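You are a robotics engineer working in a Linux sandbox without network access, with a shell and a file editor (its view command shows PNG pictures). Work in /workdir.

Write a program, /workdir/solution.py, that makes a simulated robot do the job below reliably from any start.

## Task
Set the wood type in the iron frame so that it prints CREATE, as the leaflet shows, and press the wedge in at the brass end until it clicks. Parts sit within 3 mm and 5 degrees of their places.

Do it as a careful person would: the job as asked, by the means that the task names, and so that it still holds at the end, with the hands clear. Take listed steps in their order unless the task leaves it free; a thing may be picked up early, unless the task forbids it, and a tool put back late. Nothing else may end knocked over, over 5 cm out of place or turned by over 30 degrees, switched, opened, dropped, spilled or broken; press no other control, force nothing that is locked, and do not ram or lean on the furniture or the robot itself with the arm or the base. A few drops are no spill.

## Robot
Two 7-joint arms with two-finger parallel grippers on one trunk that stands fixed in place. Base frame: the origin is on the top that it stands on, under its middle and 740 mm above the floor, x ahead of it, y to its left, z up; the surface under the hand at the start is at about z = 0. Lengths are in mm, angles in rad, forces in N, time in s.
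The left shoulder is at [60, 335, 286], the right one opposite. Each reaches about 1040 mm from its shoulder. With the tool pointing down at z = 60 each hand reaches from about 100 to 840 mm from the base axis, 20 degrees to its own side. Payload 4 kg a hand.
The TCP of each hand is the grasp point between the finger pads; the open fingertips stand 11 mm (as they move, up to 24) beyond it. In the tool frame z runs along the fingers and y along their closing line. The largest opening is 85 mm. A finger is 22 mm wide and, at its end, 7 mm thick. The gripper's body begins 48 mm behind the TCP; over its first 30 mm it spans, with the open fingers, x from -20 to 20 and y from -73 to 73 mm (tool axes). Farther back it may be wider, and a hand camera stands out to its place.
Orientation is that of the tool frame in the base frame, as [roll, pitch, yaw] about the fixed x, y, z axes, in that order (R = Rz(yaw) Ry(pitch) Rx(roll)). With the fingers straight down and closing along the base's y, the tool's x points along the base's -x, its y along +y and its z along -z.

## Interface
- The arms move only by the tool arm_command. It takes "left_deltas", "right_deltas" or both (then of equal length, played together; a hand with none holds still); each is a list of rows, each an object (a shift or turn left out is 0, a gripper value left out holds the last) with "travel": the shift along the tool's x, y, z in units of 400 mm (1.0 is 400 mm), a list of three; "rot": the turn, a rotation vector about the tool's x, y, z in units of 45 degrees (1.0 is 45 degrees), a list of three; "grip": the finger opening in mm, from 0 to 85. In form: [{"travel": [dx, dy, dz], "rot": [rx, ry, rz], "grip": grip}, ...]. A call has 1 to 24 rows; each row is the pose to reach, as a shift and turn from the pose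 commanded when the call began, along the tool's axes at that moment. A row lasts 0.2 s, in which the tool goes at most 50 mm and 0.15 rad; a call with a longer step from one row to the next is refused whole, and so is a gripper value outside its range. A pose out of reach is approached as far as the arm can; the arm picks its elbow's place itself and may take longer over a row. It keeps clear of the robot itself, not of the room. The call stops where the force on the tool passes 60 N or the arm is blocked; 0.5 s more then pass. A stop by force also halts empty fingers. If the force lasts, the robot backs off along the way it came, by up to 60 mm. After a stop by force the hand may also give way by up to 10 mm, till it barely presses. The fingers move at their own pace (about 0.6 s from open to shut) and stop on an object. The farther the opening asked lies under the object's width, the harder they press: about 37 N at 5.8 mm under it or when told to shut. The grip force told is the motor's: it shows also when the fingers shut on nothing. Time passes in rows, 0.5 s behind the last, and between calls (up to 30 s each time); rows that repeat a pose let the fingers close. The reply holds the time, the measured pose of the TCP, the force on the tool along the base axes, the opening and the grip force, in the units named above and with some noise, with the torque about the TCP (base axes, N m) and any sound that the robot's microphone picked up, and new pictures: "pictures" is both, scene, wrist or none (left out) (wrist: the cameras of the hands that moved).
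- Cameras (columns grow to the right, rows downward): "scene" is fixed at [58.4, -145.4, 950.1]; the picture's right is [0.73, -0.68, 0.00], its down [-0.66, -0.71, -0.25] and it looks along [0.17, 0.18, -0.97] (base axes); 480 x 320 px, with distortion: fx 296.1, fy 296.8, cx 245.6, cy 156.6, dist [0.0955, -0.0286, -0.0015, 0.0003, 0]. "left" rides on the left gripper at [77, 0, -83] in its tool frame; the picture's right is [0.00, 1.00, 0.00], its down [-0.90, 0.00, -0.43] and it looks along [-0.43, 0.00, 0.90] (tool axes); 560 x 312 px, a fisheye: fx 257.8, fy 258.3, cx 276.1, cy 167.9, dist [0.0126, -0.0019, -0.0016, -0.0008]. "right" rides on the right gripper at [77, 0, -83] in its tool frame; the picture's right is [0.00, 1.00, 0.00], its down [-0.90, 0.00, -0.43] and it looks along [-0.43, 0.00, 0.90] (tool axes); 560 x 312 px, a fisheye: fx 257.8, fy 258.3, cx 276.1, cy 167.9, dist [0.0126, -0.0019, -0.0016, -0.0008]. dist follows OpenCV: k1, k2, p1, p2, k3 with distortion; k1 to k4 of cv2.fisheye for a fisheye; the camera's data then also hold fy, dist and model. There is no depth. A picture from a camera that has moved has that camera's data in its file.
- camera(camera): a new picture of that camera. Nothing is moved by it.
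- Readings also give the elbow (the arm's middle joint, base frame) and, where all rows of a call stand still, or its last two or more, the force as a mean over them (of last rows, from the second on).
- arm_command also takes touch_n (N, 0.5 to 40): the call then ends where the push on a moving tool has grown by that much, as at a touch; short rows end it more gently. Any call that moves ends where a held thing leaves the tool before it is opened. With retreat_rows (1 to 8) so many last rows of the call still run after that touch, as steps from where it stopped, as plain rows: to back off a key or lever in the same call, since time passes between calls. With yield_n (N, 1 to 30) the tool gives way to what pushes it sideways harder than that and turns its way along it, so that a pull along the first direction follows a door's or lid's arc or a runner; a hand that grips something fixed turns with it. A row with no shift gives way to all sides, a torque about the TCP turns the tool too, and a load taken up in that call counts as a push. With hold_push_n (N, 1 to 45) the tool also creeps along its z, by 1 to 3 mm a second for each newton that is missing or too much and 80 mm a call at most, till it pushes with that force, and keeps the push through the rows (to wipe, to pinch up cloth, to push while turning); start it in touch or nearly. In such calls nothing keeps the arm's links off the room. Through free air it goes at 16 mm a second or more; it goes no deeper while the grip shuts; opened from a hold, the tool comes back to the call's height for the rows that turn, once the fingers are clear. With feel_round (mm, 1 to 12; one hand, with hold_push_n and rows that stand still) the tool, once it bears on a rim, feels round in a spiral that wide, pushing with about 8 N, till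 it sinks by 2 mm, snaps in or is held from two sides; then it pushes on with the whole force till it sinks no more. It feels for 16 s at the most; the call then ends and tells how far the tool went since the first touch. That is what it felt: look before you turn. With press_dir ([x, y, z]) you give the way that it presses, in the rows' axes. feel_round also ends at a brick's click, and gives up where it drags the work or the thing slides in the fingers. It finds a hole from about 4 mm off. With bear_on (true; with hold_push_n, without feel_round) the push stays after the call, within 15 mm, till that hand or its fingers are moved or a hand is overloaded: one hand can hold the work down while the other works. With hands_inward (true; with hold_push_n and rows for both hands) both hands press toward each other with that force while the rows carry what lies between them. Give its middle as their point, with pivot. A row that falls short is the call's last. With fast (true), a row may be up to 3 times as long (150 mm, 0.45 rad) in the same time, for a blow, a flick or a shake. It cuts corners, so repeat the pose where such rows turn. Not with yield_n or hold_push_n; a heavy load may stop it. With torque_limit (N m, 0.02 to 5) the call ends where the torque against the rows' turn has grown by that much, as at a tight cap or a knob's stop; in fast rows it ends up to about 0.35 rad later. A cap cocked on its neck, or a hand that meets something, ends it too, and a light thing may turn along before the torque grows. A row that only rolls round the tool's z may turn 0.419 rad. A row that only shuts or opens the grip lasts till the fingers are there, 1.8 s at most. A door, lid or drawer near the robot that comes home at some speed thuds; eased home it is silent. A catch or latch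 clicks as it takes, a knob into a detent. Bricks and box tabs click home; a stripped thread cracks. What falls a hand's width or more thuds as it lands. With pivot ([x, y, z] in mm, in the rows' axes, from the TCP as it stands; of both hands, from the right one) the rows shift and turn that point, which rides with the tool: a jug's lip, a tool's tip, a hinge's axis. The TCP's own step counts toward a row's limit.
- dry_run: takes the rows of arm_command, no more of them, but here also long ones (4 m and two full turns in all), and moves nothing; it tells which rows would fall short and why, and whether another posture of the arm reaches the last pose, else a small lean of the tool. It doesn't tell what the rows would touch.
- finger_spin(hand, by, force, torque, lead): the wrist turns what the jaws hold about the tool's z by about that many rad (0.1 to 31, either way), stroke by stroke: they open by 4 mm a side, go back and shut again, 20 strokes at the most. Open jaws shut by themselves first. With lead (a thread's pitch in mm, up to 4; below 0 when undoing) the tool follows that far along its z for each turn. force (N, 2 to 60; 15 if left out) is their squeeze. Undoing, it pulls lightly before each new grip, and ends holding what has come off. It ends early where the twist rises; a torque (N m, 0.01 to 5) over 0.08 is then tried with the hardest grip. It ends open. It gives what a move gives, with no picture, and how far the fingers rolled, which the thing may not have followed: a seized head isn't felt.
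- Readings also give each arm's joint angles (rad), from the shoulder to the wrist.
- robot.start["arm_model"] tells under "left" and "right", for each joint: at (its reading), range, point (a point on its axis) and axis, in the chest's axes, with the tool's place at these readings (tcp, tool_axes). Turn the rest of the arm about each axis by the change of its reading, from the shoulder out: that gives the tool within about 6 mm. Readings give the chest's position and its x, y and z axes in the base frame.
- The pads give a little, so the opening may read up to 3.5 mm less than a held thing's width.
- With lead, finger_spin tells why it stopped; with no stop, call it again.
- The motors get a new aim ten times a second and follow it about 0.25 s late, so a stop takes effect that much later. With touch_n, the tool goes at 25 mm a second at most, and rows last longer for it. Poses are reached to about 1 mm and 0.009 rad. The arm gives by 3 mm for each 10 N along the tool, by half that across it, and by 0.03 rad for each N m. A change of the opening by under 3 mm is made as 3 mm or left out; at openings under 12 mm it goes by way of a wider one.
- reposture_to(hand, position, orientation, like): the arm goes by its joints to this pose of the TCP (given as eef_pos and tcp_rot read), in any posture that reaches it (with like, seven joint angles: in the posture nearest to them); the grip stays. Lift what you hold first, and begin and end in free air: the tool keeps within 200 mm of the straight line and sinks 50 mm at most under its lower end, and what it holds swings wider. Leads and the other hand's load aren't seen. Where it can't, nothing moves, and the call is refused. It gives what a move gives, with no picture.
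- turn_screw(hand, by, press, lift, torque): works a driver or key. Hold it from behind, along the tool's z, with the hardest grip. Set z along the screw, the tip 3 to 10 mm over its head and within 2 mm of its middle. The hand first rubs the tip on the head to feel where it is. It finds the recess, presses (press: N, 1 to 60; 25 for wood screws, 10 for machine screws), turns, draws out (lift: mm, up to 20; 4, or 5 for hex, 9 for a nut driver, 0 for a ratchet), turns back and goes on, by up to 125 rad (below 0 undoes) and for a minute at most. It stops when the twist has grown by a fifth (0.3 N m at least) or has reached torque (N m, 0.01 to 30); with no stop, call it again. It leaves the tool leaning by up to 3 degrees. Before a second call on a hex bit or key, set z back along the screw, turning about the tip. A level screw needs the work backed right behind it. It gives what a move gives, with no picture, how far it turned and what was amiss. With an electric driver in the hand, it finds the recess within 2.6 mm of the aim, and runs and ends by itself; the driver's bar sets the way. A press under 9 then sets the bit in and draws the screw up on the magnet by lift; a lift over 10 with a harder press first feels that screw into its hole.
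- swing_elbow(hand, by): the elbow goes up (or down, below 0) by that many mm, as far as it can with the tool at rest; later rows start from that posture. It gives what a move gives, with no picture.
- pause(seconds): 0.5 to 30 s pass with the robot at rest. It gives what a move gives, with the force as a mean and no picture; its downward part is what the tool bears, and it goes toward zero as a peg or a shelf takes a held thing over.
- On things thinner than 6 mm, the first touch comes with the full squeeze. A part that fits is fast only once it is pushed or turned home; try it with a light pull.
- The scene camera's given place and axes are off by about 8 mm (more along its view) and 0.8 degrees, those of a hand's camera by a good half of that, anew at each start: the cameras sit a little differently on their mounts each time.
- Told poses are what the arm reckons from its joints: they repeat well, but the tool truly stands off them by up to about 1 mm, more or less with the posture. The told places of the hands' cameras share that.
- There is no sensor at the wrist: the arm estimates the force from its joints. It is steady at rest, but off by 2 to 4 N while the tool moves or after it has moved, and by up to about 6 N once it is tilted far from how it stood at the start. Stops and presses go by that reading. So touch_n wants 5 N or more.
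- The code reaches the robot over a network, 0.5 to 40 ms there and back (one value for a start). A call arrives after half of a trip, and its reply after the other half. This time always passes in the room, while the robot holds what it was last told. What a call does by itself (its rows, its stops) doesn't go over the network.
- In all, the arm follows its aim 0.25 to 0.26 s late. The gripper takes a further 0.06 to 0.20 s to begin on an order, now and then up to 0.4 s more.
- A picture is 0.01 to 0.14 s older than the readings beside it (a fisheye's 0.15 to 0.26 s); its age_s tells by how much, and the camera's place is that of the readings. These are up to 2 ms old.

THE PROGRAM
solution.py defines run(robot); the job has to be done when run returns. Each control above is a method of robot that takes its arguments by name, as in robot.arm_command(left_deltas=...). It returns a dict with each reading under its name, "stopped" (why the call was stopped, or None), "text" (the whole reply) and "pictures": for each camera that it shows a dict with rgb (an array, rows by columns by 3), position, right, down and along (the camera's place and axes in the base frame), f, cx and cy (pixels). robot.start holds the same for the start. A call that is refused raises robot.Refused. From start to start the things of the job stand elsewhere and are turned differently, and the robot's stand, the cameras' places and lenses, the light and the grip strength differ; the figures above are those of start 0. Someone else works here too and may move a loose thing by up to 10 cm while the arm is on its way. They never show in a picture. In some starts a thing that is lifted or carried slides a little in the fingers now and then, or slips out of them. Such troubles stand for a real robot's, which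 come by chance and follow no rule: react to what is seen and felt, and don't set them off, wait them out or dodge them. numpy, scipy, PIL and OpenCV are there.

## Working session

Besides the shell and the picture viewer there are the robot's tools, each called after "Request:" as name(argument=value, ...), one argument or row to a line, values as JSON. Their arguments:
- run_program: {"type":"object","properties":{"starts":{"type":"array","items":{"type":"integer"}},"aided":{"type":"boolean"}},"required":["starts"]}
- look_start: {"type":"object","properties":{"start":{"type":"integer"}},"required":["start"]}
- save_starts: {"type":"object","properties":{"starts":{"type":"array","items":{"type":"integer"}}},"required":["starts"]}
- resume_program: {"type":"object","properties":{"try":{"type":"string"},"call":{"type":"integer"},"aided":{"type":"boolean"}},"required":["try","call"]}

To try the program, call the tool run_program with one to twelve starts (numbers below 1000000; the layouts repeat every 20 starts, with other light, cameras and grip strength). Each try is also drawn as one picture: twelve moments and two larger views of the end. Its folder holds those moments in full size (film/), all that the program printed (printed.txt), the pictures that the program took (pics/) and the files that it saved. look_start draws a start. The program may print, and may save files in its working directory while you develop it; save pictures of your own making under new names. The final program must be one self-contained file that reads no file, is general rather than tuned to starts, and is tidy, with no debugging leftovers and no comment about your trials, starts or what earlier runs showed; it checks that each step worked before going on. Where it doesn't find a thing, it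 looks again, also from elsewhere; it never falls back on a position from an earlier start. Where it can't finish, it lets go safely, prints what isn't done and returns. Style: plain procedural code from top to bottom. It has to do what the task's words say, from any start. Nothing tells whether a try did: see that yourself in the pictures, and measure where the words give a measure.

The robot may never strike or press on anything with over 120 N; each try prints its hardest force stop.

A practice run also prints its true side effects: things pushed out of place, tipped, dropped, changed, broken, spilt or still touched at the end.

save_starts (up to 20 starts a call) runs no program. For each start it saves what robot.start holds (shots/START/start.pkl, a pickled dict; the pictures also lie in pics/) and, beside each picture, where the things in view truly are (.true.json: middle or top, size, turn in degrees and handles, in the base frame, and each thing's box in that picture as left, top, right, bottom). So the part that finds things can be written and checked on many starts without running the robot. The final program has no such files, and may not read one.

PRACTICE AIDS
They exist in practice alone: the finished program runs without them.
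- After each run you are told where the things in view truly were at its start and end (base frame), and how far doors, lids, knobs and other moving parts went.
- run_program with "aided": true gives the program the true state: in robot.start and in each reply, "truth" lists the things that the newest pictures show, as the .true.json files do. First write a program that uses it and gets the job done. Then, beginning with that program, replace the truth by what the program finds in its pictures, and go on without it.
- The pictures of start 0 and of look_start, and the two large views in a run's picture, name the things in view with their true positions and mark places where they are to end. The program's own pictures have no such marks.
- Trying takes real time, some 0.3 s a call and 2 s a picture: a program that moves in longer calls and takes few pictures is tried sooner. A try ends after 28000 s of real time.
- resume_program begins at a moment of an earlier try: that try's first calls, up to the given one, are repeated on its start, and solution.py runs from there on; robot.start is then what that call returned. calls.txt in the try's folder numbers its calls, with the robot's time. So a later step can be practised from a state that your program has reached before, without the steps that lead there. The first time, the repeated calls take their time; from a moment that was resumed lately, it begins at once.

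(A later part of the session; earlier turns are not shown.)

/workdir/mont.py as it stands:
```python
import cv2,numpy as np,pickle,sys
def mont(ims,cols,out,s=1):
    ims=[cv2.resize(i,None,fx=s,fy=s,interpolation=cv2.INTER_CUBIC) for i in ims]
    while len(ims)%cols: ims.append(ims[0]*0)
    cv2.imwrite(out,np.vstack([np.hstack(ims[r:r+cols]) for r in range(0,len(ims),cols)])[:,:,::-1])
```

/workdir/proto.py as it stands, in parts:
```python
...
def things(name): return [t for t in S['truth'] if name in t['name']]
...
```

View /workdir/tmp/a.png

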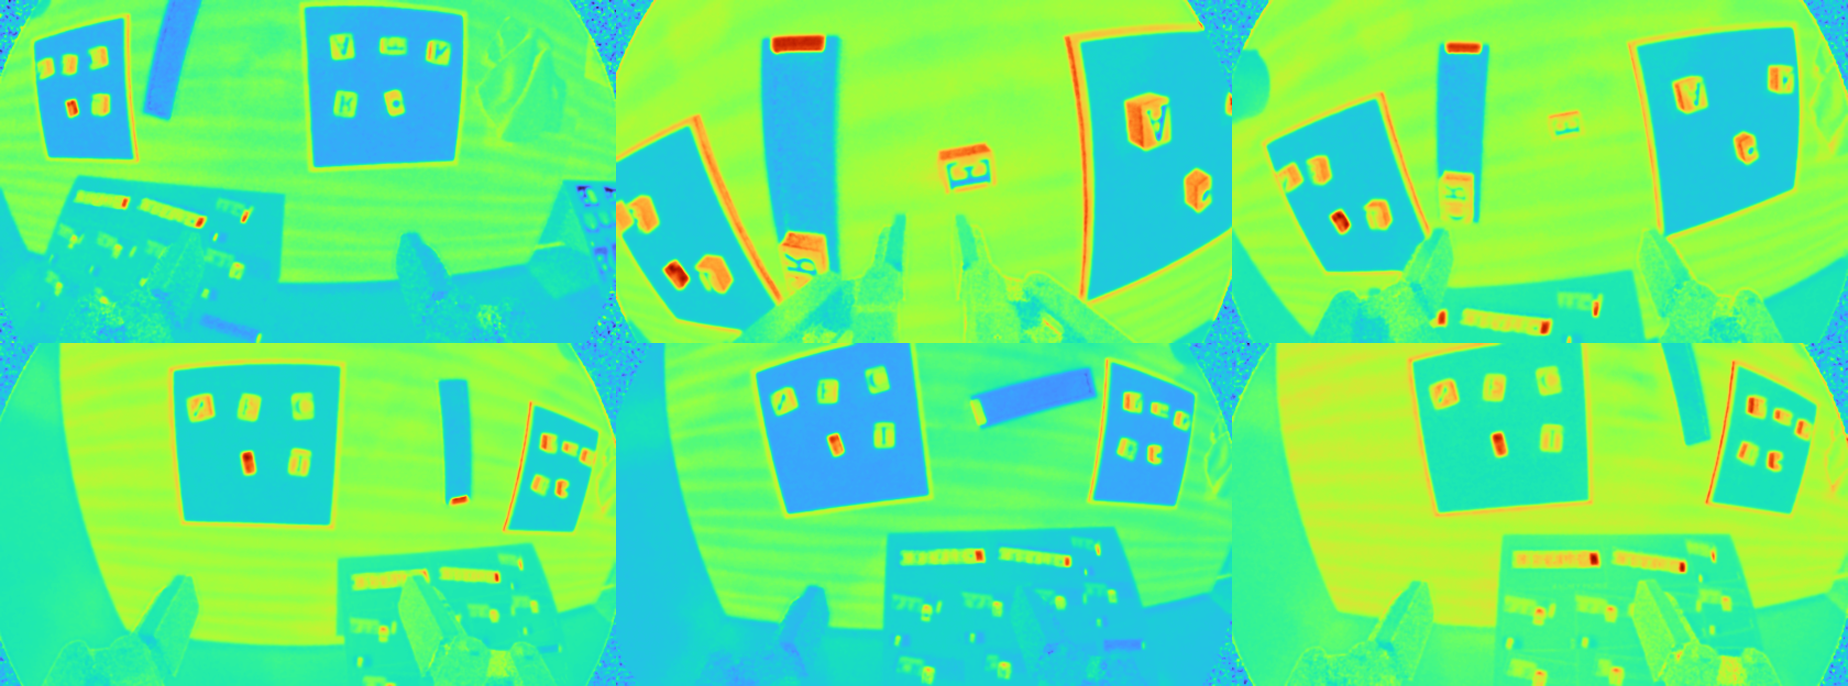

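```bash
cd /workdir; cat > p1_core.py <<'EOF'
"""Sets the wood type CREATE in the iron frame and presses the wedge home.

Lengths are in mm and angles in rad. The frame's own x runs from its brass end to its iron end; a block's
own x runs along the line of type and its y towards the top of its letter.
"""
import itertools
import math

import cv2
import numpy as np
from scipy.spatial.transform import Rotation

PI = math.pi
UP = np.array([0.0, 0.0, 1.0])
SIDE = {'left': 1, 'right': -1}
OTHER = {'left': 'right', 'right': 'left'}

# The parts.
LINE = ['C', 'R', 'E', 'A', 'T', 'E', 'flower', 'wedge']
SIZE = {'C': (24, 32, 21), 'R': (26, 32, 21), 'E': (22, 32, 21), 'A': (27, 32, 21), 'T': (24, 32, 21),
        'N': (29, 32, 21), 'K': (28, 32, 21), 'flower': (20, 32, 21), 'wedge': (14, 31, 21),
        'frame': (198, 50, 18)}
TRAY_FLOOR = 6.0
POCKET_FLOOR = 8.0
POCKET_END = 91.0
RIM = 18.0

TIP = 23.3
mounts = {}
table_colours = {}


# ---------------------------------------------------------------- geometry

def wrap(angle):
    return (angle + PI) % (2 * PI) - PI


def turn(vector):
    return cv2.Rodrigues(np.asarray(vector, float))[0]


def heading(yaw):
    return np.array([math.cos(yaw), math.sin(yaw), 0.0])


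def make_body(name, pos, rot):
    return {'name': name, 'size': np.array(SIZE[name], float), 'pos': np.array(pos, float), 'rot': rot}


def yaw_of(body):
    return math.atan2(body['rot'][1, 0], body['rot'][0, 0])


def to_base(body, points):
    return body['pos'] + np.asarray(points, float) @ body['rot'].T


def to_own(body, points):
    return (np.asarray(points, float) - body['pos']) @ body['rot']


# ---------------------------------------------------------------- pictures

def make_view(hand, picture, tool, opening):
    rgb = picture['rgb'].astype(np.float32)
    view = {key: picture[key] for key in ('f', 'fy', 'cx', 'cy', 'dist')}
    view.update(hand=hand, tool=tool, opening=opening, told=np.array(picture['position'], float),
                axes=np.array([picture['right'], picture['down'], picture['along']], float))
    mounts.setdefault(hand, np.zeros(6))
    if hand not in table_colours:
        table_colours[hand] = table_colour(rgb)
    view['rgb'] = cv2.GaussianBlur(rgb / table_colours[hand], (0, 0), 0.6)
    return view


def table_colour(rgb):
    """The colour of the wooden top: what is both bright and warm in a picture from high up."""
    pixels = cv2.GaussianBlur(rgb, (0, 0), 2)[:200, 80:-80].reshape(-1, 3) + 1
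    pixels = pixels[pixels[:, 1] > np.percentile(pixels[:, 1], 45)]
    warm = pixels[:, 0] / pixels[:, 2]
    return np.median(pixels[warm > np.percentile(warm, 40)], axis=0).astype(np.float32)


def brightness(rgb):
    return rgb @ np.array([0.3, 0.6, 0.1], np.float32)


def warmth(rgb):
    """About 0 on the top, 0.3 on the type's wood and -0.3 on grey things."""
    return np.log((rgb[..., 0] + 0.03) / (rgb[..., 2] + 0.03))


def redness(rgb):
    return np.log((rgb[..., 0] + 0.03) / (rgb[..., 1] + 0.03))


def eye_of(view):
    return view['told'] + mounts[view['hand']][:3] @ view['axes']


def project(view, points):
    mount = mounts[view['hand']]
    seen = ((points - view['told']) @ view['axes'].T - mount[:3]) @ turn(mount[3:])
    radius = np.hypot(seen[..., 0], seen[..., 1]) + 1e-9
    angle = np.arctan2(radius, seen[..., 2])
    scale = angle * np.polyval([*view['dist'][3::-1], 1.0], angle ** 2) / radius
    return np.stack([view['cx'] + view['f'] * seen[..., 0] * scale,
                     view['cy'] + view['fy'] * seen[..., 1] * scale], axis=-1)


def colours_at(view, pixels):
    pixels = pixels.astype(np.float32)
    return cv2.remap(view['rgb'], pixels[..., 0], pixels[..., 1], cv2.INTER_LINEAR, borderMode=cv2.BORDER_REPLICATE)


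def in_sight(view, points, blockers=()):
    """Which points lie within the picture and behind neither the fingers nor the given bodies."""
    height, width = view['rgb'].shape[:2]
    pixels = project(view, points)
    clear = (pixels[..., 1] > 2) & (pixels[..., 1] < height - 3) & (pixels[..., 0] > 2) & (pixels[..., 0] < width - 3)
    clear &= np.hypot(pixels[..., 0] - view['cx'], pixels[..., 1] - view['cy']) < 272
    eye = to_own(view['tool'], eye_of(view))
    rays = to_own(view['tool'], points) - eye
    tip = np.interp(view['opening'], [0, 32, 50, 85], [TIP + 0.6, TIP, TIP - 2.3, 11])
    for x in (12, 6, 0, -6, -12):
        share = (x - eye[0]) / np.minimum(rays[..., 0], -1e-6)
        aside = np.abs(eye[1] + share * rays[..., 1]) - view['opening'] / 2
        back = tip - eye[2] - share * rays[..., 2]
        clear &= ~((share < 1) & (back > -2) & (aside > -1 - 2 * (back > 30)) & (aside < 12 + 6 * np.maximum(back - 20, 0)))
    for body in blockers:
        eye = to_own(body, eye_of(view))
        rays = to_own(body, points) - eye + 1e-9
        low, high = (-body['size'] / 2 - 1.5 - eye) / rays, (body['size'] / 2 + 1.5 - eye) / rays
        enter, leave = np.minimum(low, high).max(-1), np.maximum(low, high).min(-1)
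        clear &= ~((enter < leave) & (enter < 1) & (leave > 0))
    return clear


def level_grid(middle, half, pitch):
    """Points of a level plane: columns go along x and rows along y."""
    xs, ys = (np.arange(-(h // pitch), h // pitch + 1) * pitch for h in half)
    x, y = np.meshgrid(xs, ys)
    return np.stack([x, y, np.zeros(x.shape)], axis=-1) + middle


# ---------------------------------------------------------------- fitting a box to its edges

def box_edges(body, eye):
    """Points on the edges that face the eye, each edge's direction, and whether it is part of the outline."""
    half, eye = body['size'] / 2, to_own(body, eye)
    points, ways, outline = [], [], []
    for axis, sign_a, sign_b in itertools.product(range(3), (-1, 1), (-1, 1)):
        a, b = (axis + 1) % 3, (axis + 2) % 3
        facing = [(sign * eye[k] - half[k]) / np.linalg.norm(eye) for sign, k in ((sign_a, a), (sign_b, b))]
        if max(facing) <= 0 or (min(facing) > 0 and (min(facing) < 0.15 or body['name'] == 'frame')):
            continue
        count = int(min(2 * half[axis] / 2, 40))
        edge = np.zeros((count, 3))
        edge[:, axis] = np.linspace(1.5 - half[axis], half[axis] - 1.5, count)
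        edge[:, a], edge[:, b] = sign_a * half[a], sign_b * half[b]
        points.append(edge)
        ways.append(np.tile(np.eye(3)[axis], (count, 1)))
        outline.append(np.full(count, min(facing) <= 0))
    return np.vstack(points), np.vstack(ways), np.concatenate(outline)


def match_edges(view, body, reach, blockers):
    """Looks across each visible edge point for the step in colour that the body should make there."""
    own, ways, outline = box_edges(body, eye_of(view))
    keep = in_sight(view, to_base(body, own), blockers)
    own, ways, outline = own[keep], ways[keep], outline[keep]
    if not len(own):
        return own, np.zeros((0, 2)), np.zeros((0, 2)), 0
    pixels = project(view, to_base(body, own))
    along = project(view, to_base(body, own + 0.1 * ways)) - pixels
    along /= np.linalg.norm(along, axis=1, keepdims=True) + 1e-9
    normals = along[:, ::-1] * [1, -1]
    normals *= np.sign(np.sum(normals * (pixels - project(view, to_base(body, own * np.abs(ways)))), axis=1))[:, None]
    steps = np.arange(-reach - 2.5, reach + 2.6, 0.5)
    lines = pixels[:, None] + steps[None, :, None] * normals[:, None]
    profile = sum(colours_at(view, lines + shift * along[:, None]) for shift in (-1, 0, 1)) / 3
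    inside, outside = profile[:, :-8], profile[:, 8:]
    slope = np.linalg.norm(profile[:, 5:-3] - profile[:, 3:-5], axis=-1) / (brightness(profile[:, 4:-4]) + 1)
    if body['name'] == 'frame':
        fitting = brightness(outside) > 1.2 * brightness(inside)
    else:
        tint = redness if body['name'] == 'wedge' else warmth
        fitting = np.where(outline[:, None], tint(inside) > tint(outside) + 0.07,
                           np.minimum(tint(inside), tint(outside)) > 0.1)
    left, middle, right = slope[:, :-2], slope[:, 1:-1], slope[:, 2:]
    peaks = (middle >= left) & (middle > right) & (middle > 0.012) & fitting[:, 1:-1]
    score = peaks * np.sqrt(middle) * np.exp(-(steps[5:-5] / reach) ** 2)
    rows = np.flatnonzero(score.max(axis=1) > 0)
    best = score.argmax(axis=1)[rows]
    left, middle, right = left[rows, best], middle[rows, best], right[rows, best]
    offset = steps[5:-5][best] + 0.25 * (right - left) / (2 * middle - left - right)
    return own[rows], pixels[rows] + offset[:, None] * normals[rows], normals[rows], len(own)


def fit_body(body, views, doubt, reaches, axes=np.eye(3), blockers=(), calibrate=False):
    """Moves the body onto its edges in the views. doubt: how far it may be off, as shifts and turns along axes.

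    With calibrate, the mount of the views' camera is fitted too. The result's 'match' is the share of edge
    points that agree with the pictures.
    """
    hand = views[0]['hand']
    mount = mounts[hand].copy()
    doubt = np.array([*doubt, *([6, 6, 6, 0.02, 0.02, 0.02] if calibrate else [0] * 6)], float)
    free = np.eye(12)[doubt > 0] * doubt

    def moved(x):
        change = x @ free
        mounts[hand] = mount + change[6:]
        return dict(body, pos=body['pos'] + axes @ change[:3], rot=turn(axes @ change[3:6]) @ body['rot'])

    def misses(x):
        now = moved(x)
        return np.concatenate([np.sum((project(view, to_base(now, own)) - pixels) * normals, axis=1)
                               for view, (own, pixels, normals, _) in zip(views, matches)])

    x = np.zeros(len(free))
    for reach in reaches:
        matches = [match_edges(view, moved(x), reach, blockers) for view in views]
        for _ in range(3):
            miss = misses(x)
            slopes = np.stack([misses(x + 1e-3 * unit) - miss for unit in np.eye(len(x))], axis=1) / 1e-3
            weighted = slopes.T / (1 + (miss / (0.4 * reach)) ** 2) ** 2
            x -= np.linalg.solve(weighted @ slopes + np.eye(len(x)), weighted @ miss + x)
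    agreeing = np.sum(np.exp(-(misses(x) / (0.6 * reaches[-1])) ** 2))
    return dict(moved(x), match=agreeing / max(sum(match[3] for match in matches), 20))
EOF
cat > dev.py <<'EOF'
import pickle,sys,time,glob
from mont import mont
def load(path):
    L=pickle.load(open(path,'rb')); mounts.clear(); table_colours.clear()
    for l in L: l['view']=make_view(l['h'],l['pic'],{'pos':l['pose'][0],'rot':l['pose'][1]},l['grip'])
    return L
NAMES={'iron type frame':'frame','flower block':'flower','red wedge':'wedge',**{f'letter {c.lower()} block':c for c in 'CREATNK'}}
def truths(l):
    out=[]
    for t in l['truth'] or []:
        if t['name'] in NAMES:
            n=NAMES[t['name']]; p=np.array(t['centre'],float)
            if n not in('frame','wedge') and t['tilt']<10: p[2]-=.5
            b=make_body(n,p,turn(UP*math.radians(t['yaw']))); b['tilt']=t['tilt']; b['z']=t['foot_top_z']; out.append(b)
    return out
def draw(view,bodies,s=2,blockers=(),crop=None):
    im=np.ascontiguousarray(cv2.resize(np.clip(view['rgb']*table_colours[view['hand']],0,255).astype(np.uint8),None,fx=s,fy=s,interpolation=cv2.INTER_CUBIC))
    for b in bodies:
        own,w,o=box_edges(b,eye_of(view)); P=to_base(b,own); ok=in_sight(view,P,blockers)
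        for (u,v),k in zip(project(view,P),ok):
            cv2.circle(im,(int((u+.5)*s*16-8),int((v+.5)*s*16-8)),12,(0,255,0) if k else (255,0,255),-1,cv2.LINE_AA,4)
    if crop is not None:
        u,v=project(view,bodies[0]['pos'])*s; im=cv2.getRectSubPix(im,(crop*s,crop*s),(float(u),float(v)))
    return im
np.set_printoptions(precision=2,suppress=True,linewidth=200)
EOF
cat > t1.py <<'EOF'
exec(open('p1_core.py').read()); exec(open('dev.py').read())
ims=[]
for run in sorted(glob.glob('runs/00[56]*/log.pkl')):
    L=load(run)
    for h in SIDE:
        V=[l for l in L if l['h']==h and l['tag']=='calib']; f0=[b for b in truths(V[0]) if b['name']=='frame'][0]; f0['pos'][2]=9
        t=time.time(); f=fit_body(f0,[l['view'] for l in V],[10,10,0,0,0,.1],[14,10,6,4,3,3],calibrate=True)
        per=[fit_body(f,[l['view']],[3,3,0,0,0,.05],[3,2,2]) for l in V]
        print(run[9:17],h[0],len(V),table_colours[h].round(),mounts[h][:3],mounts[h][3:]*1000,'err',(f['pos']-f0['pos'])[:2],'%.2f m%.2f'%(math.degrees(wrap(yaw_of(f)-yaw_of(f0))),f['match']),' '.join('(%.1f %.1f %.2f)'%(*to_own(f,p['pos'])[:2],p['match']) for p in per))
        if len(ims)<4: ims+= [draw(l['view'],[f],1) for l in V]
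mont(ims,2,'tmp/a.png',1.5)
EOF
python3 t1.py
```

```text
start0/l l 4 [191. 177. 147.] [ 1.49  0.62 -1.28] [-3.44  4.63 -3.21] err [-0.27  0.33] 0.08 m0.87 (-0.1 0.1 0.93) (-0.0 -0.0 0.84) (0.1 0.2 0.72) (0.1 -0.1 0.91)
start0/l r 4 [178. 159. 127.] [ -5.62   2.18 -16.8 ] [-9.03 -3.78 -3.69] err [ 3.71 -1.57] 0.03 m0.69 (-0.1 -0.5 0.58) (0.1 0.6 0.70) (-0.4 0.2 0.61) (-0.1 0.2 0.60)
start1/l l 4 [206. 179. 141.] [-0.78 -4.04  0.07] [-7.25 -9.81 -7.71] err [ 0.12 -1.01] 0.35 m0.93 (0.0 0.2 0.96) (0.2 -0.1 0.93) (-0.1 -0.0 0.98) (-0.3 -0.0 0.87)
start1/l r 4 [197. 173. 140.] [5.22 2.55 4.11] [ 0.19 -8.67 -3.68] err [0.51 1.31] 0.03 m0.89 (-0.1 0.2 0.95) (-0.2 -0.0 0.88) (-0.2 -0.1 0.97) (1.0 -0.1 0.85)
start12/ l 4 [189. 171. 134.] [ 11.44   9.6  -10.93] [ 22.27 -19.13 -11.89] err [-0.05 -0.68] 0.41 m0.55 (0.1 -0.3 0.68) (-0.6 -0.0 0.46) (0.0 0.5 0.70) (2.3 -0.1 0.47)
start12/ r 4 [204. 178. 135.] [-1.    0.92  4.  ] [-0.11  9.45  5.57] err [1.74 0.07] 0.13 m0.83 (0.6 2.5 0.91) (-0.2 -0.2 0.95) (0.4 -0.0 0.96) (-0.1 -0.0 0.91)
start17/ l 4 [169. 152. 120.] [-1.82  3.27 -7.65] [  0.35 -14.43 -10.27] err [-0.63  0.26] 0.64 m0.81 (0.3 0.2 0.85) (-0.3 -0.1 0.84) (0.2 1.0 0.96) (-0.2 -0.5 0.98)
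start17/ r 4 [151. 136. 105.] [ 1.74  3.23 -5.77] [  4.56  -7.7  -11.01] err [-0.58 -0.09] -0.47 m0.85 (-0.3 0.2 0.95) (0.4 -0.1 0.87) (-0.4 1.3 0.95) (-0.0 -0.1 0.91)
start2/l l 4 [168. 159. 133.] [ 0.4  -0.04 -3.7 ] [-3.41 -3.11 -2.58] err [ 0.08 -0.87] -0.74 m0.81 (-0.4 -0.4 0.85) (1.0 0.1 0.87) (-0.5 -0.1 0.87) (0.7 0.1 0.85)
start2/l r 4 [163. 154. 127.] [ 2.96 -5.38 -8.02] [ -5.22 -10.95  -1.31] err [0.93 0.01] -0.49 m0.84 (0.1 -0.4 0.82) (0.2 0.3 0.82) (-0.0 -0.4 0.85) (-0.2 0.2 0.96)
start3/l l 4 [199. 182. 144.] [-7.15 -1.35 -0.1 ] [-38.43  41.04  22.71] err [ 1.33 -6.29] 0.10 m0.77 (0.1 -0.0 0.65) (0.8 -0.1 0.64) (-0.4 -0.0 0.76) (-0.3 0.3 0.75)
start3/l r 4 [182. 167. 133.] [ 3.34  1.88 -3.41] [-16.4   -8.93  18.38] err [ 0.34 -0.36] -0.83 m0.80 (0.3 -0.3 0.84) (-0.8 0.5 0.96) (0.2 -0.7 0.85) (-0.5 0.4 0.79)
start7/l l 4 [179. 160. 125.] [-0.14  4.32  0.24] [12.64 -1.13 -5.99] err [0.69 0.44] 0.42 m0.77 (0.1 -0.0 0.90) (-0.6 -0.2 0.87) (-0.1 1.1 0.84) (0.7 -0.1 0.86)
start7/l r 4 [208. 185. 145.] [3.25 3.68 0.04] [  5.18 -20.34   2.72] err [-0.82  1.72] -0.89 m0.79 (0.2 -0.6 0.93) (-0.0 0.3 0.81) (1.1 -1.0 0.84) (-0.3 0.3 0.94)
```

View /workdir/tmp/a.png

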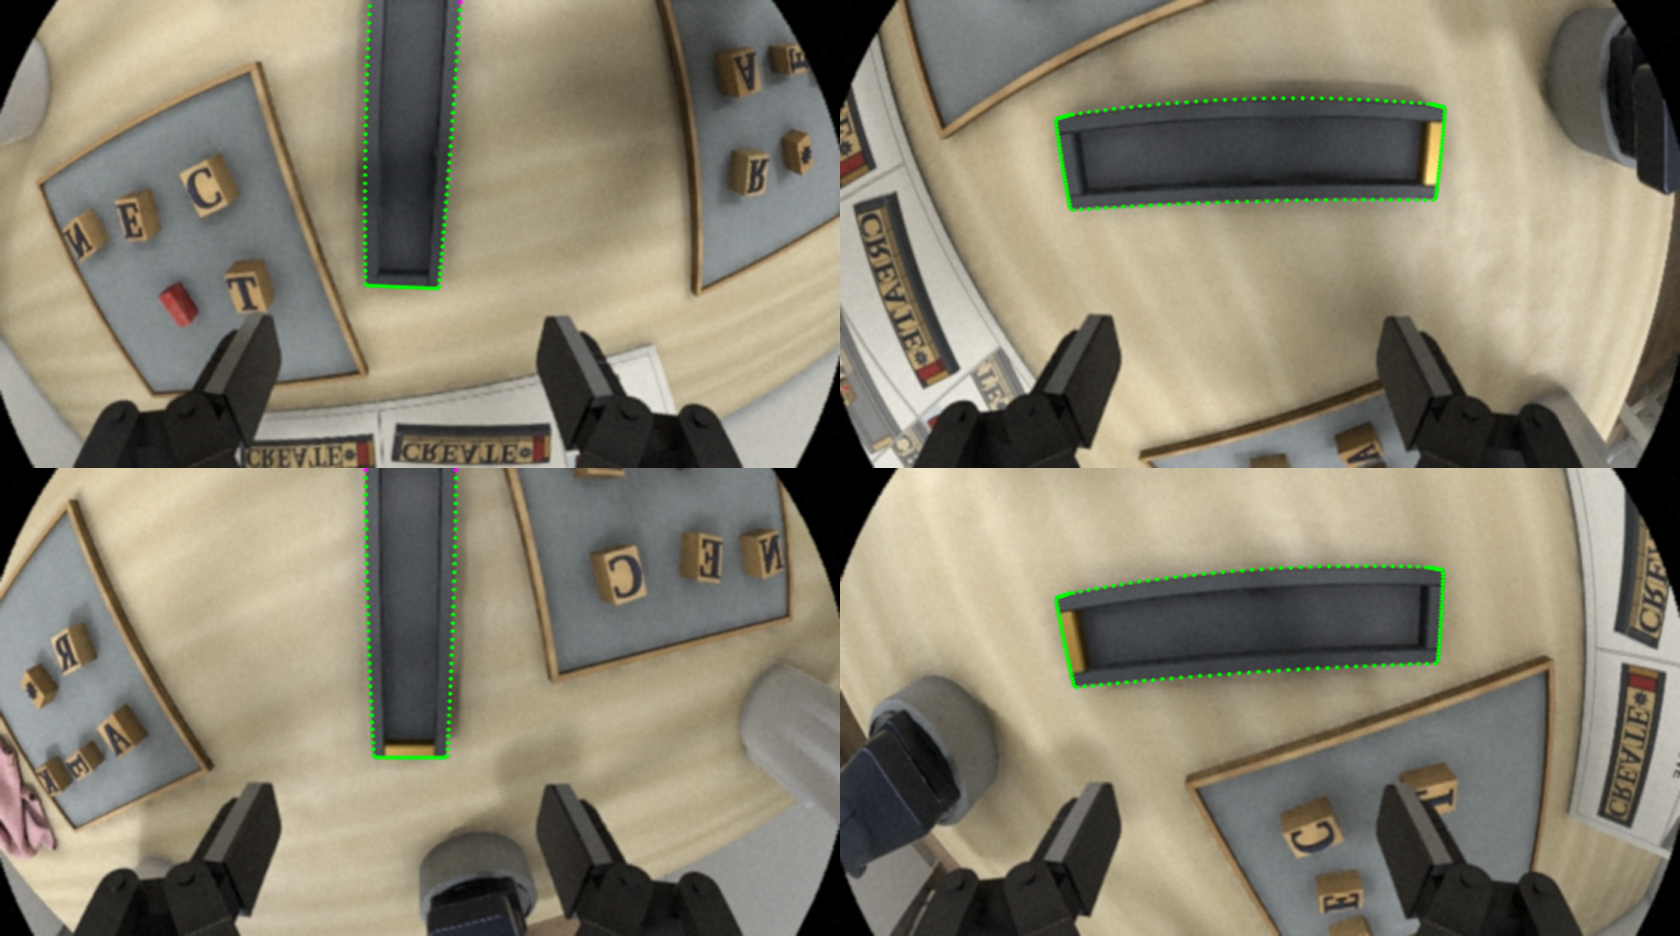

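```bash
cd /workdir; python3 - <<'EOF'
s=open('p1_core.py').read()
s=s.replace("""        fitting = brightness(outside) > 1.2 * brightness(inside)
""","""        brass = (own[:, :1] < -90) & (np.abs(own[:, 1:2]) < 19)
        fitting = np.where(brass, (warmth(inside) > warmth(outside) + 0.2) & (warmth(outside) > -0.12),
                           brightness(outside) > 1.2 * brightness(inside))
""")
open('p1_core.py','w').write(s)
s=open('t1.py').read()
s=s.replace("if len(ims)<4:","if (run[9:17],h) in (('start0/l','right'),('start3/l','left')):").replace("mont(ims,2,'tmp/a.png',1.5)","mont([i[:230,100:460] for i in ims],4,'tmp/a.png',1.35)")
open('t1.py','w').write(s)
EOF
python3 t1.py
```

```text
start0/l l 4 [191. 177. 147.] [ 1.42  0.98 -1.19] [-1.62  4.79 -2.4 ] err [-0.3   0.34] 0.04 m0.94 (-0.2 0.1 0.93) (0.0 -0.1 0.93) (-0.4 0.2 0.83) (0.1 -0.1 0.94)
start0/l r 4 [178. 159. 127.] [-0.9  6.2 -7.4] [ 15.88 -21.86  -6.53] err [-0.38 -0.74] 0.08 m0.89 (0.3 -0.2 0.85) (-0.0 -0.0 0.95) (0.3 0.1 0.95) (-0.5 0.1 0.80)
start1/l l 4 [206. 179. 141.] [-0.52 -4.36  0.21] [ -8.61 -10.9   -8.6 ] err [ 0.2 -1. ] 0.38 m0.96 (0.1 0.2 0.96) (0.2 -0.1 0.93) (-0.0 -0.1 0.99) (-0.3 -0.0 0.94)
start1/l r 4 [197. 173. 140.] [6.51 2.55 4.27] [  0.43 -13.95  -7.3 ] err [0.4  1.28] 0.11 m0.94 (-0.2 0.3 0.94) (-0.2 -0.0 0.94) (-0.4 -0.2 0.96) (0.6 -0.1 0.93)
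start12/ l 4 [189. 171. 134.] [ 6.82 13.74 -9.35] [39.14 -2.62 -1.78] err [-0.23 -0.76] -0.17 m0.51 (0.1 -0.3 0.51) (-0.8 0.1 0.45) (0.1 0.6 0.67) (3.9 -0.2 0.51)
start12/ r 4 [204. 178. 135.] [-1.03  0.89  4.04] [-0.21  9.48  5.62] err [1.72 0.07] 0.12 m0.83 (0.6 2.4 0.91) (-0.2 -0.2 0.93) (0.5 0.0 0.94) (-0.1 -0.0 0.94)
start17/ l 4 [169. 152. 120.] [-2.08  3.39 -7.43] [  0.8  -13.9   -9.07] err [-0.7  0.2] 0.56 m0.86 (0.3 0.1 0.97) (-0.2 -0.1 0.95) (0.2 1.1 0.97) (-0.2 -0.5 0.96)
start17/ r 4 [151. 136. 105.] [ 1.69  3.23 -5.77] [  4.54  -7.56 -10.71] err [-0.58 -0.09] -0.48 m0.85 (-0.3 0.3 0.95) (0.4 -0.1 0.87) (-0.4 1.3 0.94) (-0.0 -0.1 0.92)
start2/l l 4 [168. 159. 133.] [-0.83 -1.41 -4.27] [-9.57  1.    1.27] err [ 0.09 -0.89] -0.86 m0.90 (-0.4 -0.4 0.94) (1.0 0.1 0.94) (-0.4 -0.0 0.97) (0.8 0.1 0.97)
start2/l r 4 [163. 154. 127.] [ 2.66 -6.67 -7.98] [-10.47  -9.72   0.31] err [ 0.99 -0.15] -0.58 m0.92 (-0.0 -0.4 0.91) (0.5 0.3 0.95) (-0.1 -0.4 0.94) (-0.1 0.2 0.96)
start3/l l 4 [199. 182. 144.] [1.92 4.7  6.9 ] [-6.03  3.1   1.57] err [ 0.22 -1.85] 0.28 m0.97 (0.1 -0.0 0.97) (-0.3 -0.0 0.93) (0.1 0.0 0.96) (-0.1 0.0 0.95)
start3/l r 4 [182. 167. 133.] [ 3.49  3.49 -2.96] [-9.26 -9.86 18.68] err [ 0.32 -0.4 ] -0.88 m0.89 (0.2 -0.4 0.93) (-1.0 0.5 0.96) (0.2 -0.6 0.96) (-0.3 0.4 0.95)
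start7/l l 4 [179. 160. 125.] [-0.57  4.32  0.28] [13.35 -1.07 -4.48] err [0.65 0.39] 0.35 m0.85 (-0.0 -0.3 0.94) (-0.2 -0.1 0.97) (-0.1 1.5 0.94) (0.3 -0.1 0.96)
start7/l r 4 [208. 185. 145.] [ 3.73  3.36 -0.18] [  3.38 -22.63   2.21] err [-0.71  1.68] -0.93 m0.85 (0.4 -0.6 0.94) (-0.0 0.3 0.93) (0.6 -1.0 0.94) (-0.3 0.3 0.94)
```

View /workdir/tmp/a.png

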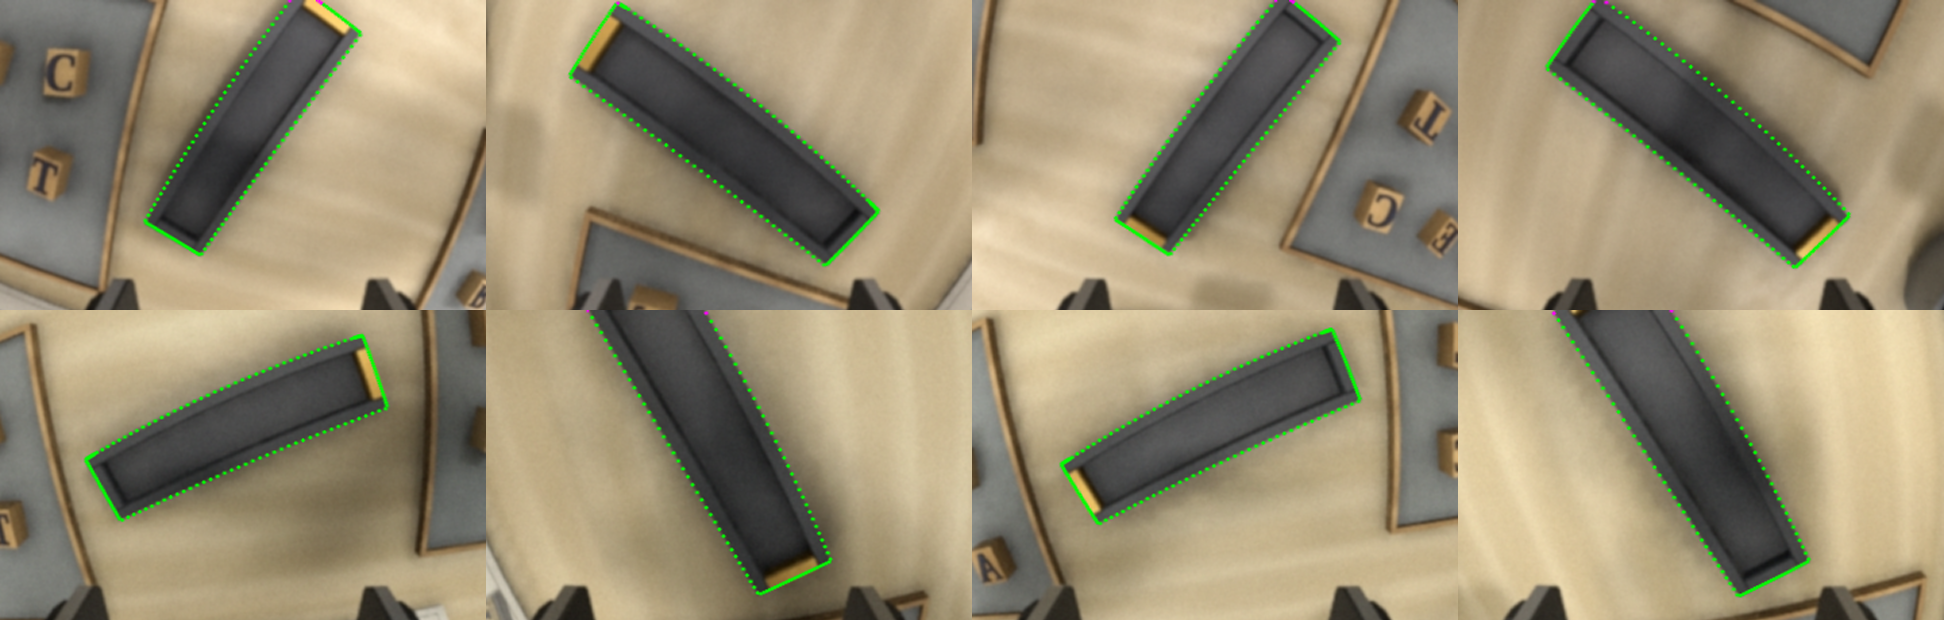

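```bash
cd /workdir; cat > p3_motion.py <<'EOF'


# ---------------------------------------------------------------- moving the arms
# A stance is [x, y, z, yaw, lean]: the place of the fingertips, the heading that the hand's camera looks in
# (counted on through full turns), and the lean about the closing line (above 0 the camera rises).

def note(reply):
    readings.update({key: value for key, value in reply.items() if key.startswith(('left_', 'right_'))})
    return reply


def opening(hand):
    return readings[hand + '_grip_width']


def tool_now(hand):
    return {'pos': np.array(readings[hand + '_eef_pos'], float),
            'rot': Rotation.from_euler('xyz', readings[hand + '_tcp_rot']).as_matrix()}


def tool_at(stance):
    rot = turn(UP * stance[3]) @ turn([0, stance[4] + PI, 0])
    return {'pos': stance[:3] - TIP * rot[:, 2], 'rot': rot}


def stance_of(tool, near_yaw):
    yaw = math.atan2(-tool['rot'][0, 1], tool['rot'][1, 1])
    lean = math.atan2(-tool['rot'][:, 2] @ heading(yaw), -tool['rot'][2, 2])
    return np.array([*to_base(tool, [0, 0, TIP]), near_yaw + wrap(yaw - near_yaw), lean])


def stance_now(hand):
    return stance_of(aims[hand], aims[hand]['yaw'])


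def bearing(hand, place):
    return math.atan2(place[1] - SHOULDER[hand][1], place[0] - SHOULDER[hand][0])


def stances_along(hand, way, step, swing):
    stances = [stance_now(hand)]
    for goal in way:
        start, change = stances[-1], goal - stances[-1]
        count = math.ceil(max(np.linalg.norm(change[:3]) / step + TIP * abs(change[4]) / step,
                              np.linalg.norm(change[3:]) / swing, 1))
        stances += [start + change * (i + 1) / count for i in range(count)]
    return stances[1:]


def rows_for(hand, stances):
    aim = aims[hand]
    return [{'travel': (to_own(aim, tool['pos']) / 400).tolist(),
             'rot': (Rotation.from_matrix(aim['rot'].T @ tool['rot']).as_rotvec() / (PI / 4)).tolist()}
            for tool in map(tool_at, stances)]


def move(robot, hand, goal, step=40.0, grip=None, **options):
    """Moves in a straight line to a stance and tells whether the hand got there.

    Rows count from the commanded pose, which isn't told: it is reckoned here and trimmed by the readings.
    """
    stances = stances_along(hand, [np.array(goal, float)], step, 0.13)
    while stances:
        part, stances = stances[:24], stances[24:]
        rows = [row if grip is None else dict(row, grip=float(grip)) for row in rows_for(hand, part)]
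        reply = note(robot.arm_command(**{hand + '_deltas': rows}, **options))
        sounds.append(str(reply.get('heard') or ''))
        asked, now = tool_at(part[-1]), tool_now(hand)
        shift, twist = now['pos'] - asked['pos'], Rotation.from_matrix(now['rot'] @ asked['rot'].T).as_rotvec()
        if reply['stopped'] or np.linalg.norm(shift) > 4 or np.linalg.norm(twist) > 0.04:
            aims[hand] = dict(now, yaw=stance_of(now, part[len(part) // 2][3])[3], count=1)
            return False
        count = min(aims[hand]['count'] + 1, 12)
        aims[hand] = {'pos': asked['pos'] + shift / count, 'rot': turn(twist / count) @ asked['rot'],
                      'yaw': part[-1][3], 'count': count}
    return True


def set_grip(robot, hand, width):
    note(robot.arm_command(**{hand + '_deltas': [{'grip': float(width)}]}))
    return opening(hand)


def rise(robot, hand, height, step=20.0):
    stance = stance_now(hand)
    if stance[2] >= height - 1:
        return True
    stance[2] = height
    return move(robot, hand, stance, step)


def look(robot, hand):
    note(robot.pause(seconds=0.5))
    picture = robot.camera(camera=hand)['pictures'][hand]
    return make_view(hand, picture, tool_now(hand), opening(hand))


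def strain(hand, stance):
    """How awkward a stance is for the arm: 0 where it is at ease, and infinite out of reach."""
    span = np.linalg.norm(to_base(tool_at(stance), [0, 0, -WRIST]) - SHOULDER[hand])
    roll = SIDE[hand] * (stance[3] - bearing(hand, stance))
    if not (248 < span < 730 and -1.3 < roll < 6.8):
        return math.inf
    return max(0, 270 - span, span - 690) / 30 + max(0, 0.5 - roll, roll - 4.6)


def clear_of_leaflet(stance):
    """Whether the fingers, the gripper's body, its camera and the wrist stay in front of the leaning leaflet."""
    points = to_base(tool_at(stance), [[x, y, z] for x, wide, z in ((0, 40, TIP), (-25, 75, -45), (25, 75, -45),
                                                                    (105, 30, -70), (-55, 55, -WRIST), (55, 55, -WRIST))
                                       for y in (-wide, wide)])
    return bool(np.all((points[:, 0] < scene['leaflet'] - 10 + 0.3 * points[:, 2]) | (points[:, 2] > 300)))


def windings(hand, way):
    """The ways through these stances that differ by full turns of the wrist, each with its strain."""
    ways = [(0.0, [])]
    for i, stance in enumerate(way):
        longer = []
        for cost, chosen in ways:
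            last = chosen[-1] if chosen else stance_now(hand)
            yaw = last[3] + wrap(stance[3] - last[3])
            for turns in (0,) if i and abs(yaw - last[3]) < 1e-6 and np.allclose(last[:2], stance[:2], atol=50) else (0, -1, 1):
                wound = np.array([*stance[:3], yaw + 2 * PI * turns, stance[4]])
                longer.append((max(cost, strain(hand, wound)) + 0.02 * abs(turns), chosen + [wound]))
        ways = [entry for entry in longer if entry[0] < math.inf]
    return ways


def choose(robot, options, tries=14):
    """Of the options (cost, hand, way, extra), the cheapest that the arm can follow, as (hand, way, extra)."""
    ranked = sorted(((cost + more + 0.2 * (hand in parked), hand, wound, extra) for cost, hand, way, extra in options
                     for more, wound in windings(hand, way)), key=lambda option: option[0])
    for _, hand, way, extra in ranked:
        if tries == 0:
            break
        if not all(map(clear_of_leaflet, stances_along(hand, way, 40, 0.3))):
            continue
        tries -= 1
        park(robot, OTHER[hand])
        ladder = (stances_along(hand, way, step, step / 130) for step in (70, 100, 140, 190, 260))
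        stances = next((stances for stances in ladder if len(stances) <= 24), None)
        if stances and not robot.dry_run(**{hand + '_deltas': rows_for(hand, stances)}).get(hand + ' hand would fall short'):
            parked.discard(hand)
            return hand, way, extra
    return None


def park(robot, hand):
    """Takes the hand up and out to its own side, where the other arm can pass."""
    if hand in parked:
        return
    rise(robot, hand, 120)
    place = [350, 470 * SIDE[hand], 410]
    move(robot, hand, [*place, bearing(hand, place) + SIDE[hand] * PI / 2, 0], step=48)
    parked.add(hand)


def look_at(robot, place, height, yaws, hands=tuple(SIDE), grip=85):
    """A picture of a place from the fingertips' given height, in the first of the headings that is at ease."""
    back = 30 - 0.2 * height
    options = [(0.1 * rank, hand, [np.array([*(place + back * heading(yaw))[:2], height, yaw, 0])], None)
               for rank, yaw in enumerate(yaws) for hand in hands]
    chosen = choose(robot, options, tries=6)
    if chosen is None:
        return None
    hand, way, _ = chosen
    move(robot, hand, way[0], grip=grip)
    return look(robot, hand)
EOF
python3 - <<'EOF'
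s=open('p1_core.py').read()
s=s.replace("""TIP = 23.3
mounts = {}
table_colours = {}
""","""# The robot: shoulders, and how far the fingertips lie beyond the TCP and the wrist behind it.
SHOULDER = {'left': np.array([60.0, 335.0, 286.0]), 'right': np.array([60.0, -335.0, 286.0])}
TIP = 23.3
WRIST = 309.5

# What is known during a run.
readings, aims, mounts, table_colours, scene = {}, {}, {}, {}, {}
parked, sounds = set(), []
""")
open('p1_core.py','w').write(s)
EOF
cat > shim.py <<'EOF'


import pickle, sys, inspect, time
LOG=[]
class Spy:
    def __init__(s,r): s.r=r; s.truth=None
    def __getattr__(s,n):
        f=getattr(s.r,n)
        if n in('start','Refused'): return f
        def g(**k):
            out=f(**k)
            if out.get('truth') and n=='camera': s.truth=out['truth']
            if n=='camera':
                h=k['camera']; t=tool_now(h)
                LOG.append(dict(tag='/'.join(x.function for x in inspect.stack()[2:5]),h=h,pic=out['pictures'][h],pose=(t['pos'],t['rot']),truth=out.get('truth'),grip=opening(h),J=readings[h+'_joint angles'],elbow=readings[h+'_elbow'],mount=mounts.get(h,np.zeros(6)).copy()))
            if n=='dry_run':
                d=out.get('left hand would fall short') or out.get('right hand would fall short')
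                if d: print('    dry:',list(k)[0][0],d[:110])
            elif out.get('stopped') or out.get('heard'):
                h=[a for a in SIDE if a+'_deltas' in k or k.get('hand')==a]
                print('    >',h,str(out.get('stopped'))[:75],out.get('heard'),[out.get(a+'_eef_pos') for a in h],[out.get(a+'_wrist_force') for a in h])
            return out
        return g
_run=run
def run(robot):
    np.set_printoptions(precision=1,suppress=True,linewidth=200)
    try: _run(Spy(robot))
    finally:
        pickle.dump(LOG,open('log.pkl','wb')); print('pictures',len(LOG),'cpu',round(time.process_time())); print('.'*1450)
EOF
cat > gather.py <<'EOF'

NAMES={'iron type frame':'frame','flower block':'flower','red wedge':'wedge',**{f'letter {c.lower()} block':c for c in 'CREATNK'}}
def run(robot):
    note(robot.start)
    for h in SIDE: aims[h]=dict(tool_now(h),yaw=0.,count=1)
    T=robot.start['truth']; scene['leaflet']=[t for t in T if 'leaflet' in t['name']][0]['centre'][0]-110
    for h in SIDE:
        rise(robot,h,330); move(robot,h,[270,170*SIDE[h],330,0,0]); look(robot,h); T=T+robot.truth
    B={}
    for t in T:
        if t['name'] in NAMES: n=NAMES[t['name']]; B[n+('' if n!='E' else 'L' if t['centre'][1]>0 else 'R')]=make_body(n,t['centre'],turn(UP*math.radians(t['yaw'])))
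    tr={('left' if t['centre'][1]>0 else 'right'):make_body('frame',t['centre'],turn(UP*math.radians(t['yaw']))) for t in T if 'tray' in t['name']}
    f=B['frame']; a=yaw_of(f)
    for h in SIDE:
        views=[(a,55,45),(a+PI/2,100,0),(a+PI,55,45),(a-PI/2,100,0)]
        for y,z,s in sorted(views,key=lambda v:(SIDE[h]*(v[0]-bearing(h,f['pos'])))%(2*PI)):
            calib(robot,f['pos']+s*heading(y),z,[y,y+.4,y-.4],[h])
        tray(robot,tr[h]['pos'],190,[SIDE[h]*PI/2,PI,0],[h])
    rng=np.random.default_rng(int(abs(robot.start['pictures']['scene']['position'][0])*10))
    spots=[to_base(tr['left'],[-60,80,0]),to_base(tr['right'],[50,80,0]),to_base(tr['left'],[50,80,0]),to_base(tr['right'],[-50,80,0]),to_base(f,[-30,-62,0]),to_base(f,[40,62,0])]
    jobs=[('R','flip'),('C','flip'),('wedge','flip'),('EL','flipx'),('flower','flipx'),('T','rim'),('ER','frame'),('A','onblock')]
    order=rng.permutation(6)
    for i,(n,kind) in enumerate(jobs):
        b=B[n]; opts=[]; yb=yaw_of(b); p=b['pos']
        spot=spots[order[i]] if i<5 else to_base(tr['right'],[-122+rng.uniform(-6,6),rng.uniform(-80,0),0]) if kind=='rim' else to_base(f,[rng.uniform(-60,60),rng.uniform(-18,18),0]) if kind=='frame' else B['K']['pos']+[*rng.uniform(-14,14,2),0]
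        for h in SIDE:
            for fl in (0,PI):
                y=yb+fl+(PI/2 if kind=='flipx' else 0)
                for l1 in ((-.44,-.17) if 'flip' in kind else (0,)):
                    for y2 in np.arange(8)*PI/4+rng.uniform(0,.7):
                        l2=1.05 if 'flip' in kind else 0
                        z2=27 if 'flip' in kind else 48
                        opts.append((l1+rng.uniform(0,.3),h,[np.array(v) for v in ([*p[:2],80,y,l1],[*p[:2],15,y,l1],[*p[:2],80,y,l1],[*spot[:2],90,y2,l2],[*spot[:2],z2,y2,l2])],None))
        c=choose(robot,opts)
        if not c: print(n,'no plan'); continue
        h,way,_=c; print(n,kind,h,way[1],way[-1])
        move(robot,h,way[0],grip=48); move(robot,h,way[1],step=8,touch_n=12); w=set_grip(robot,h,10); move(robot,h,way[2],step=15); held(robot,h)
        move(robot,h,way[3],step=30); held(robot,h); move(robot,h,way[4],step=8,touch_n=12); print('  ',w,opening(h),readings[h+'_elbow'],readings[h+'_joint angles'])
        set_grip(robot,h,55); rise(robot,h,120); q=stance_now(h); q[4]=0; q[2]=140
        y0=rng.uniform(0,6.28)
        if odd(robot,spot,170,[y0,y0+1.5,y0+3]) is None: continue
        t=min([t for t in robot.truth if NAMES.get(t['name'])==b['name']],key=lambda t:np.linalg.norm(np.array(t['centre'])-spot)); print('  ',t)
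        for k in range(3): odd(robot,np.array(t['centre']),65,[y0+2.1*k,y0+2.1*k+.5,y0+2.1*k-.5])
    for h in SIDE: tray(robot,tr[h]['pos'],190,[SIDE[h]*PI/2,PI,0],[h])
    tray(robot,f['pos'],190,[PI/2,-PI/2,0])
def calib(*a): return look_at(*a)
def tray(*a): return look_at(*a)
def odd(*a): return look_at(*a)
def held(*a): return look(*a)
EOF
cat p1_core.py p3_motion.py gather.py shim.py > solution.py; python3 -c "import solution"
```

```text
(no output)
```

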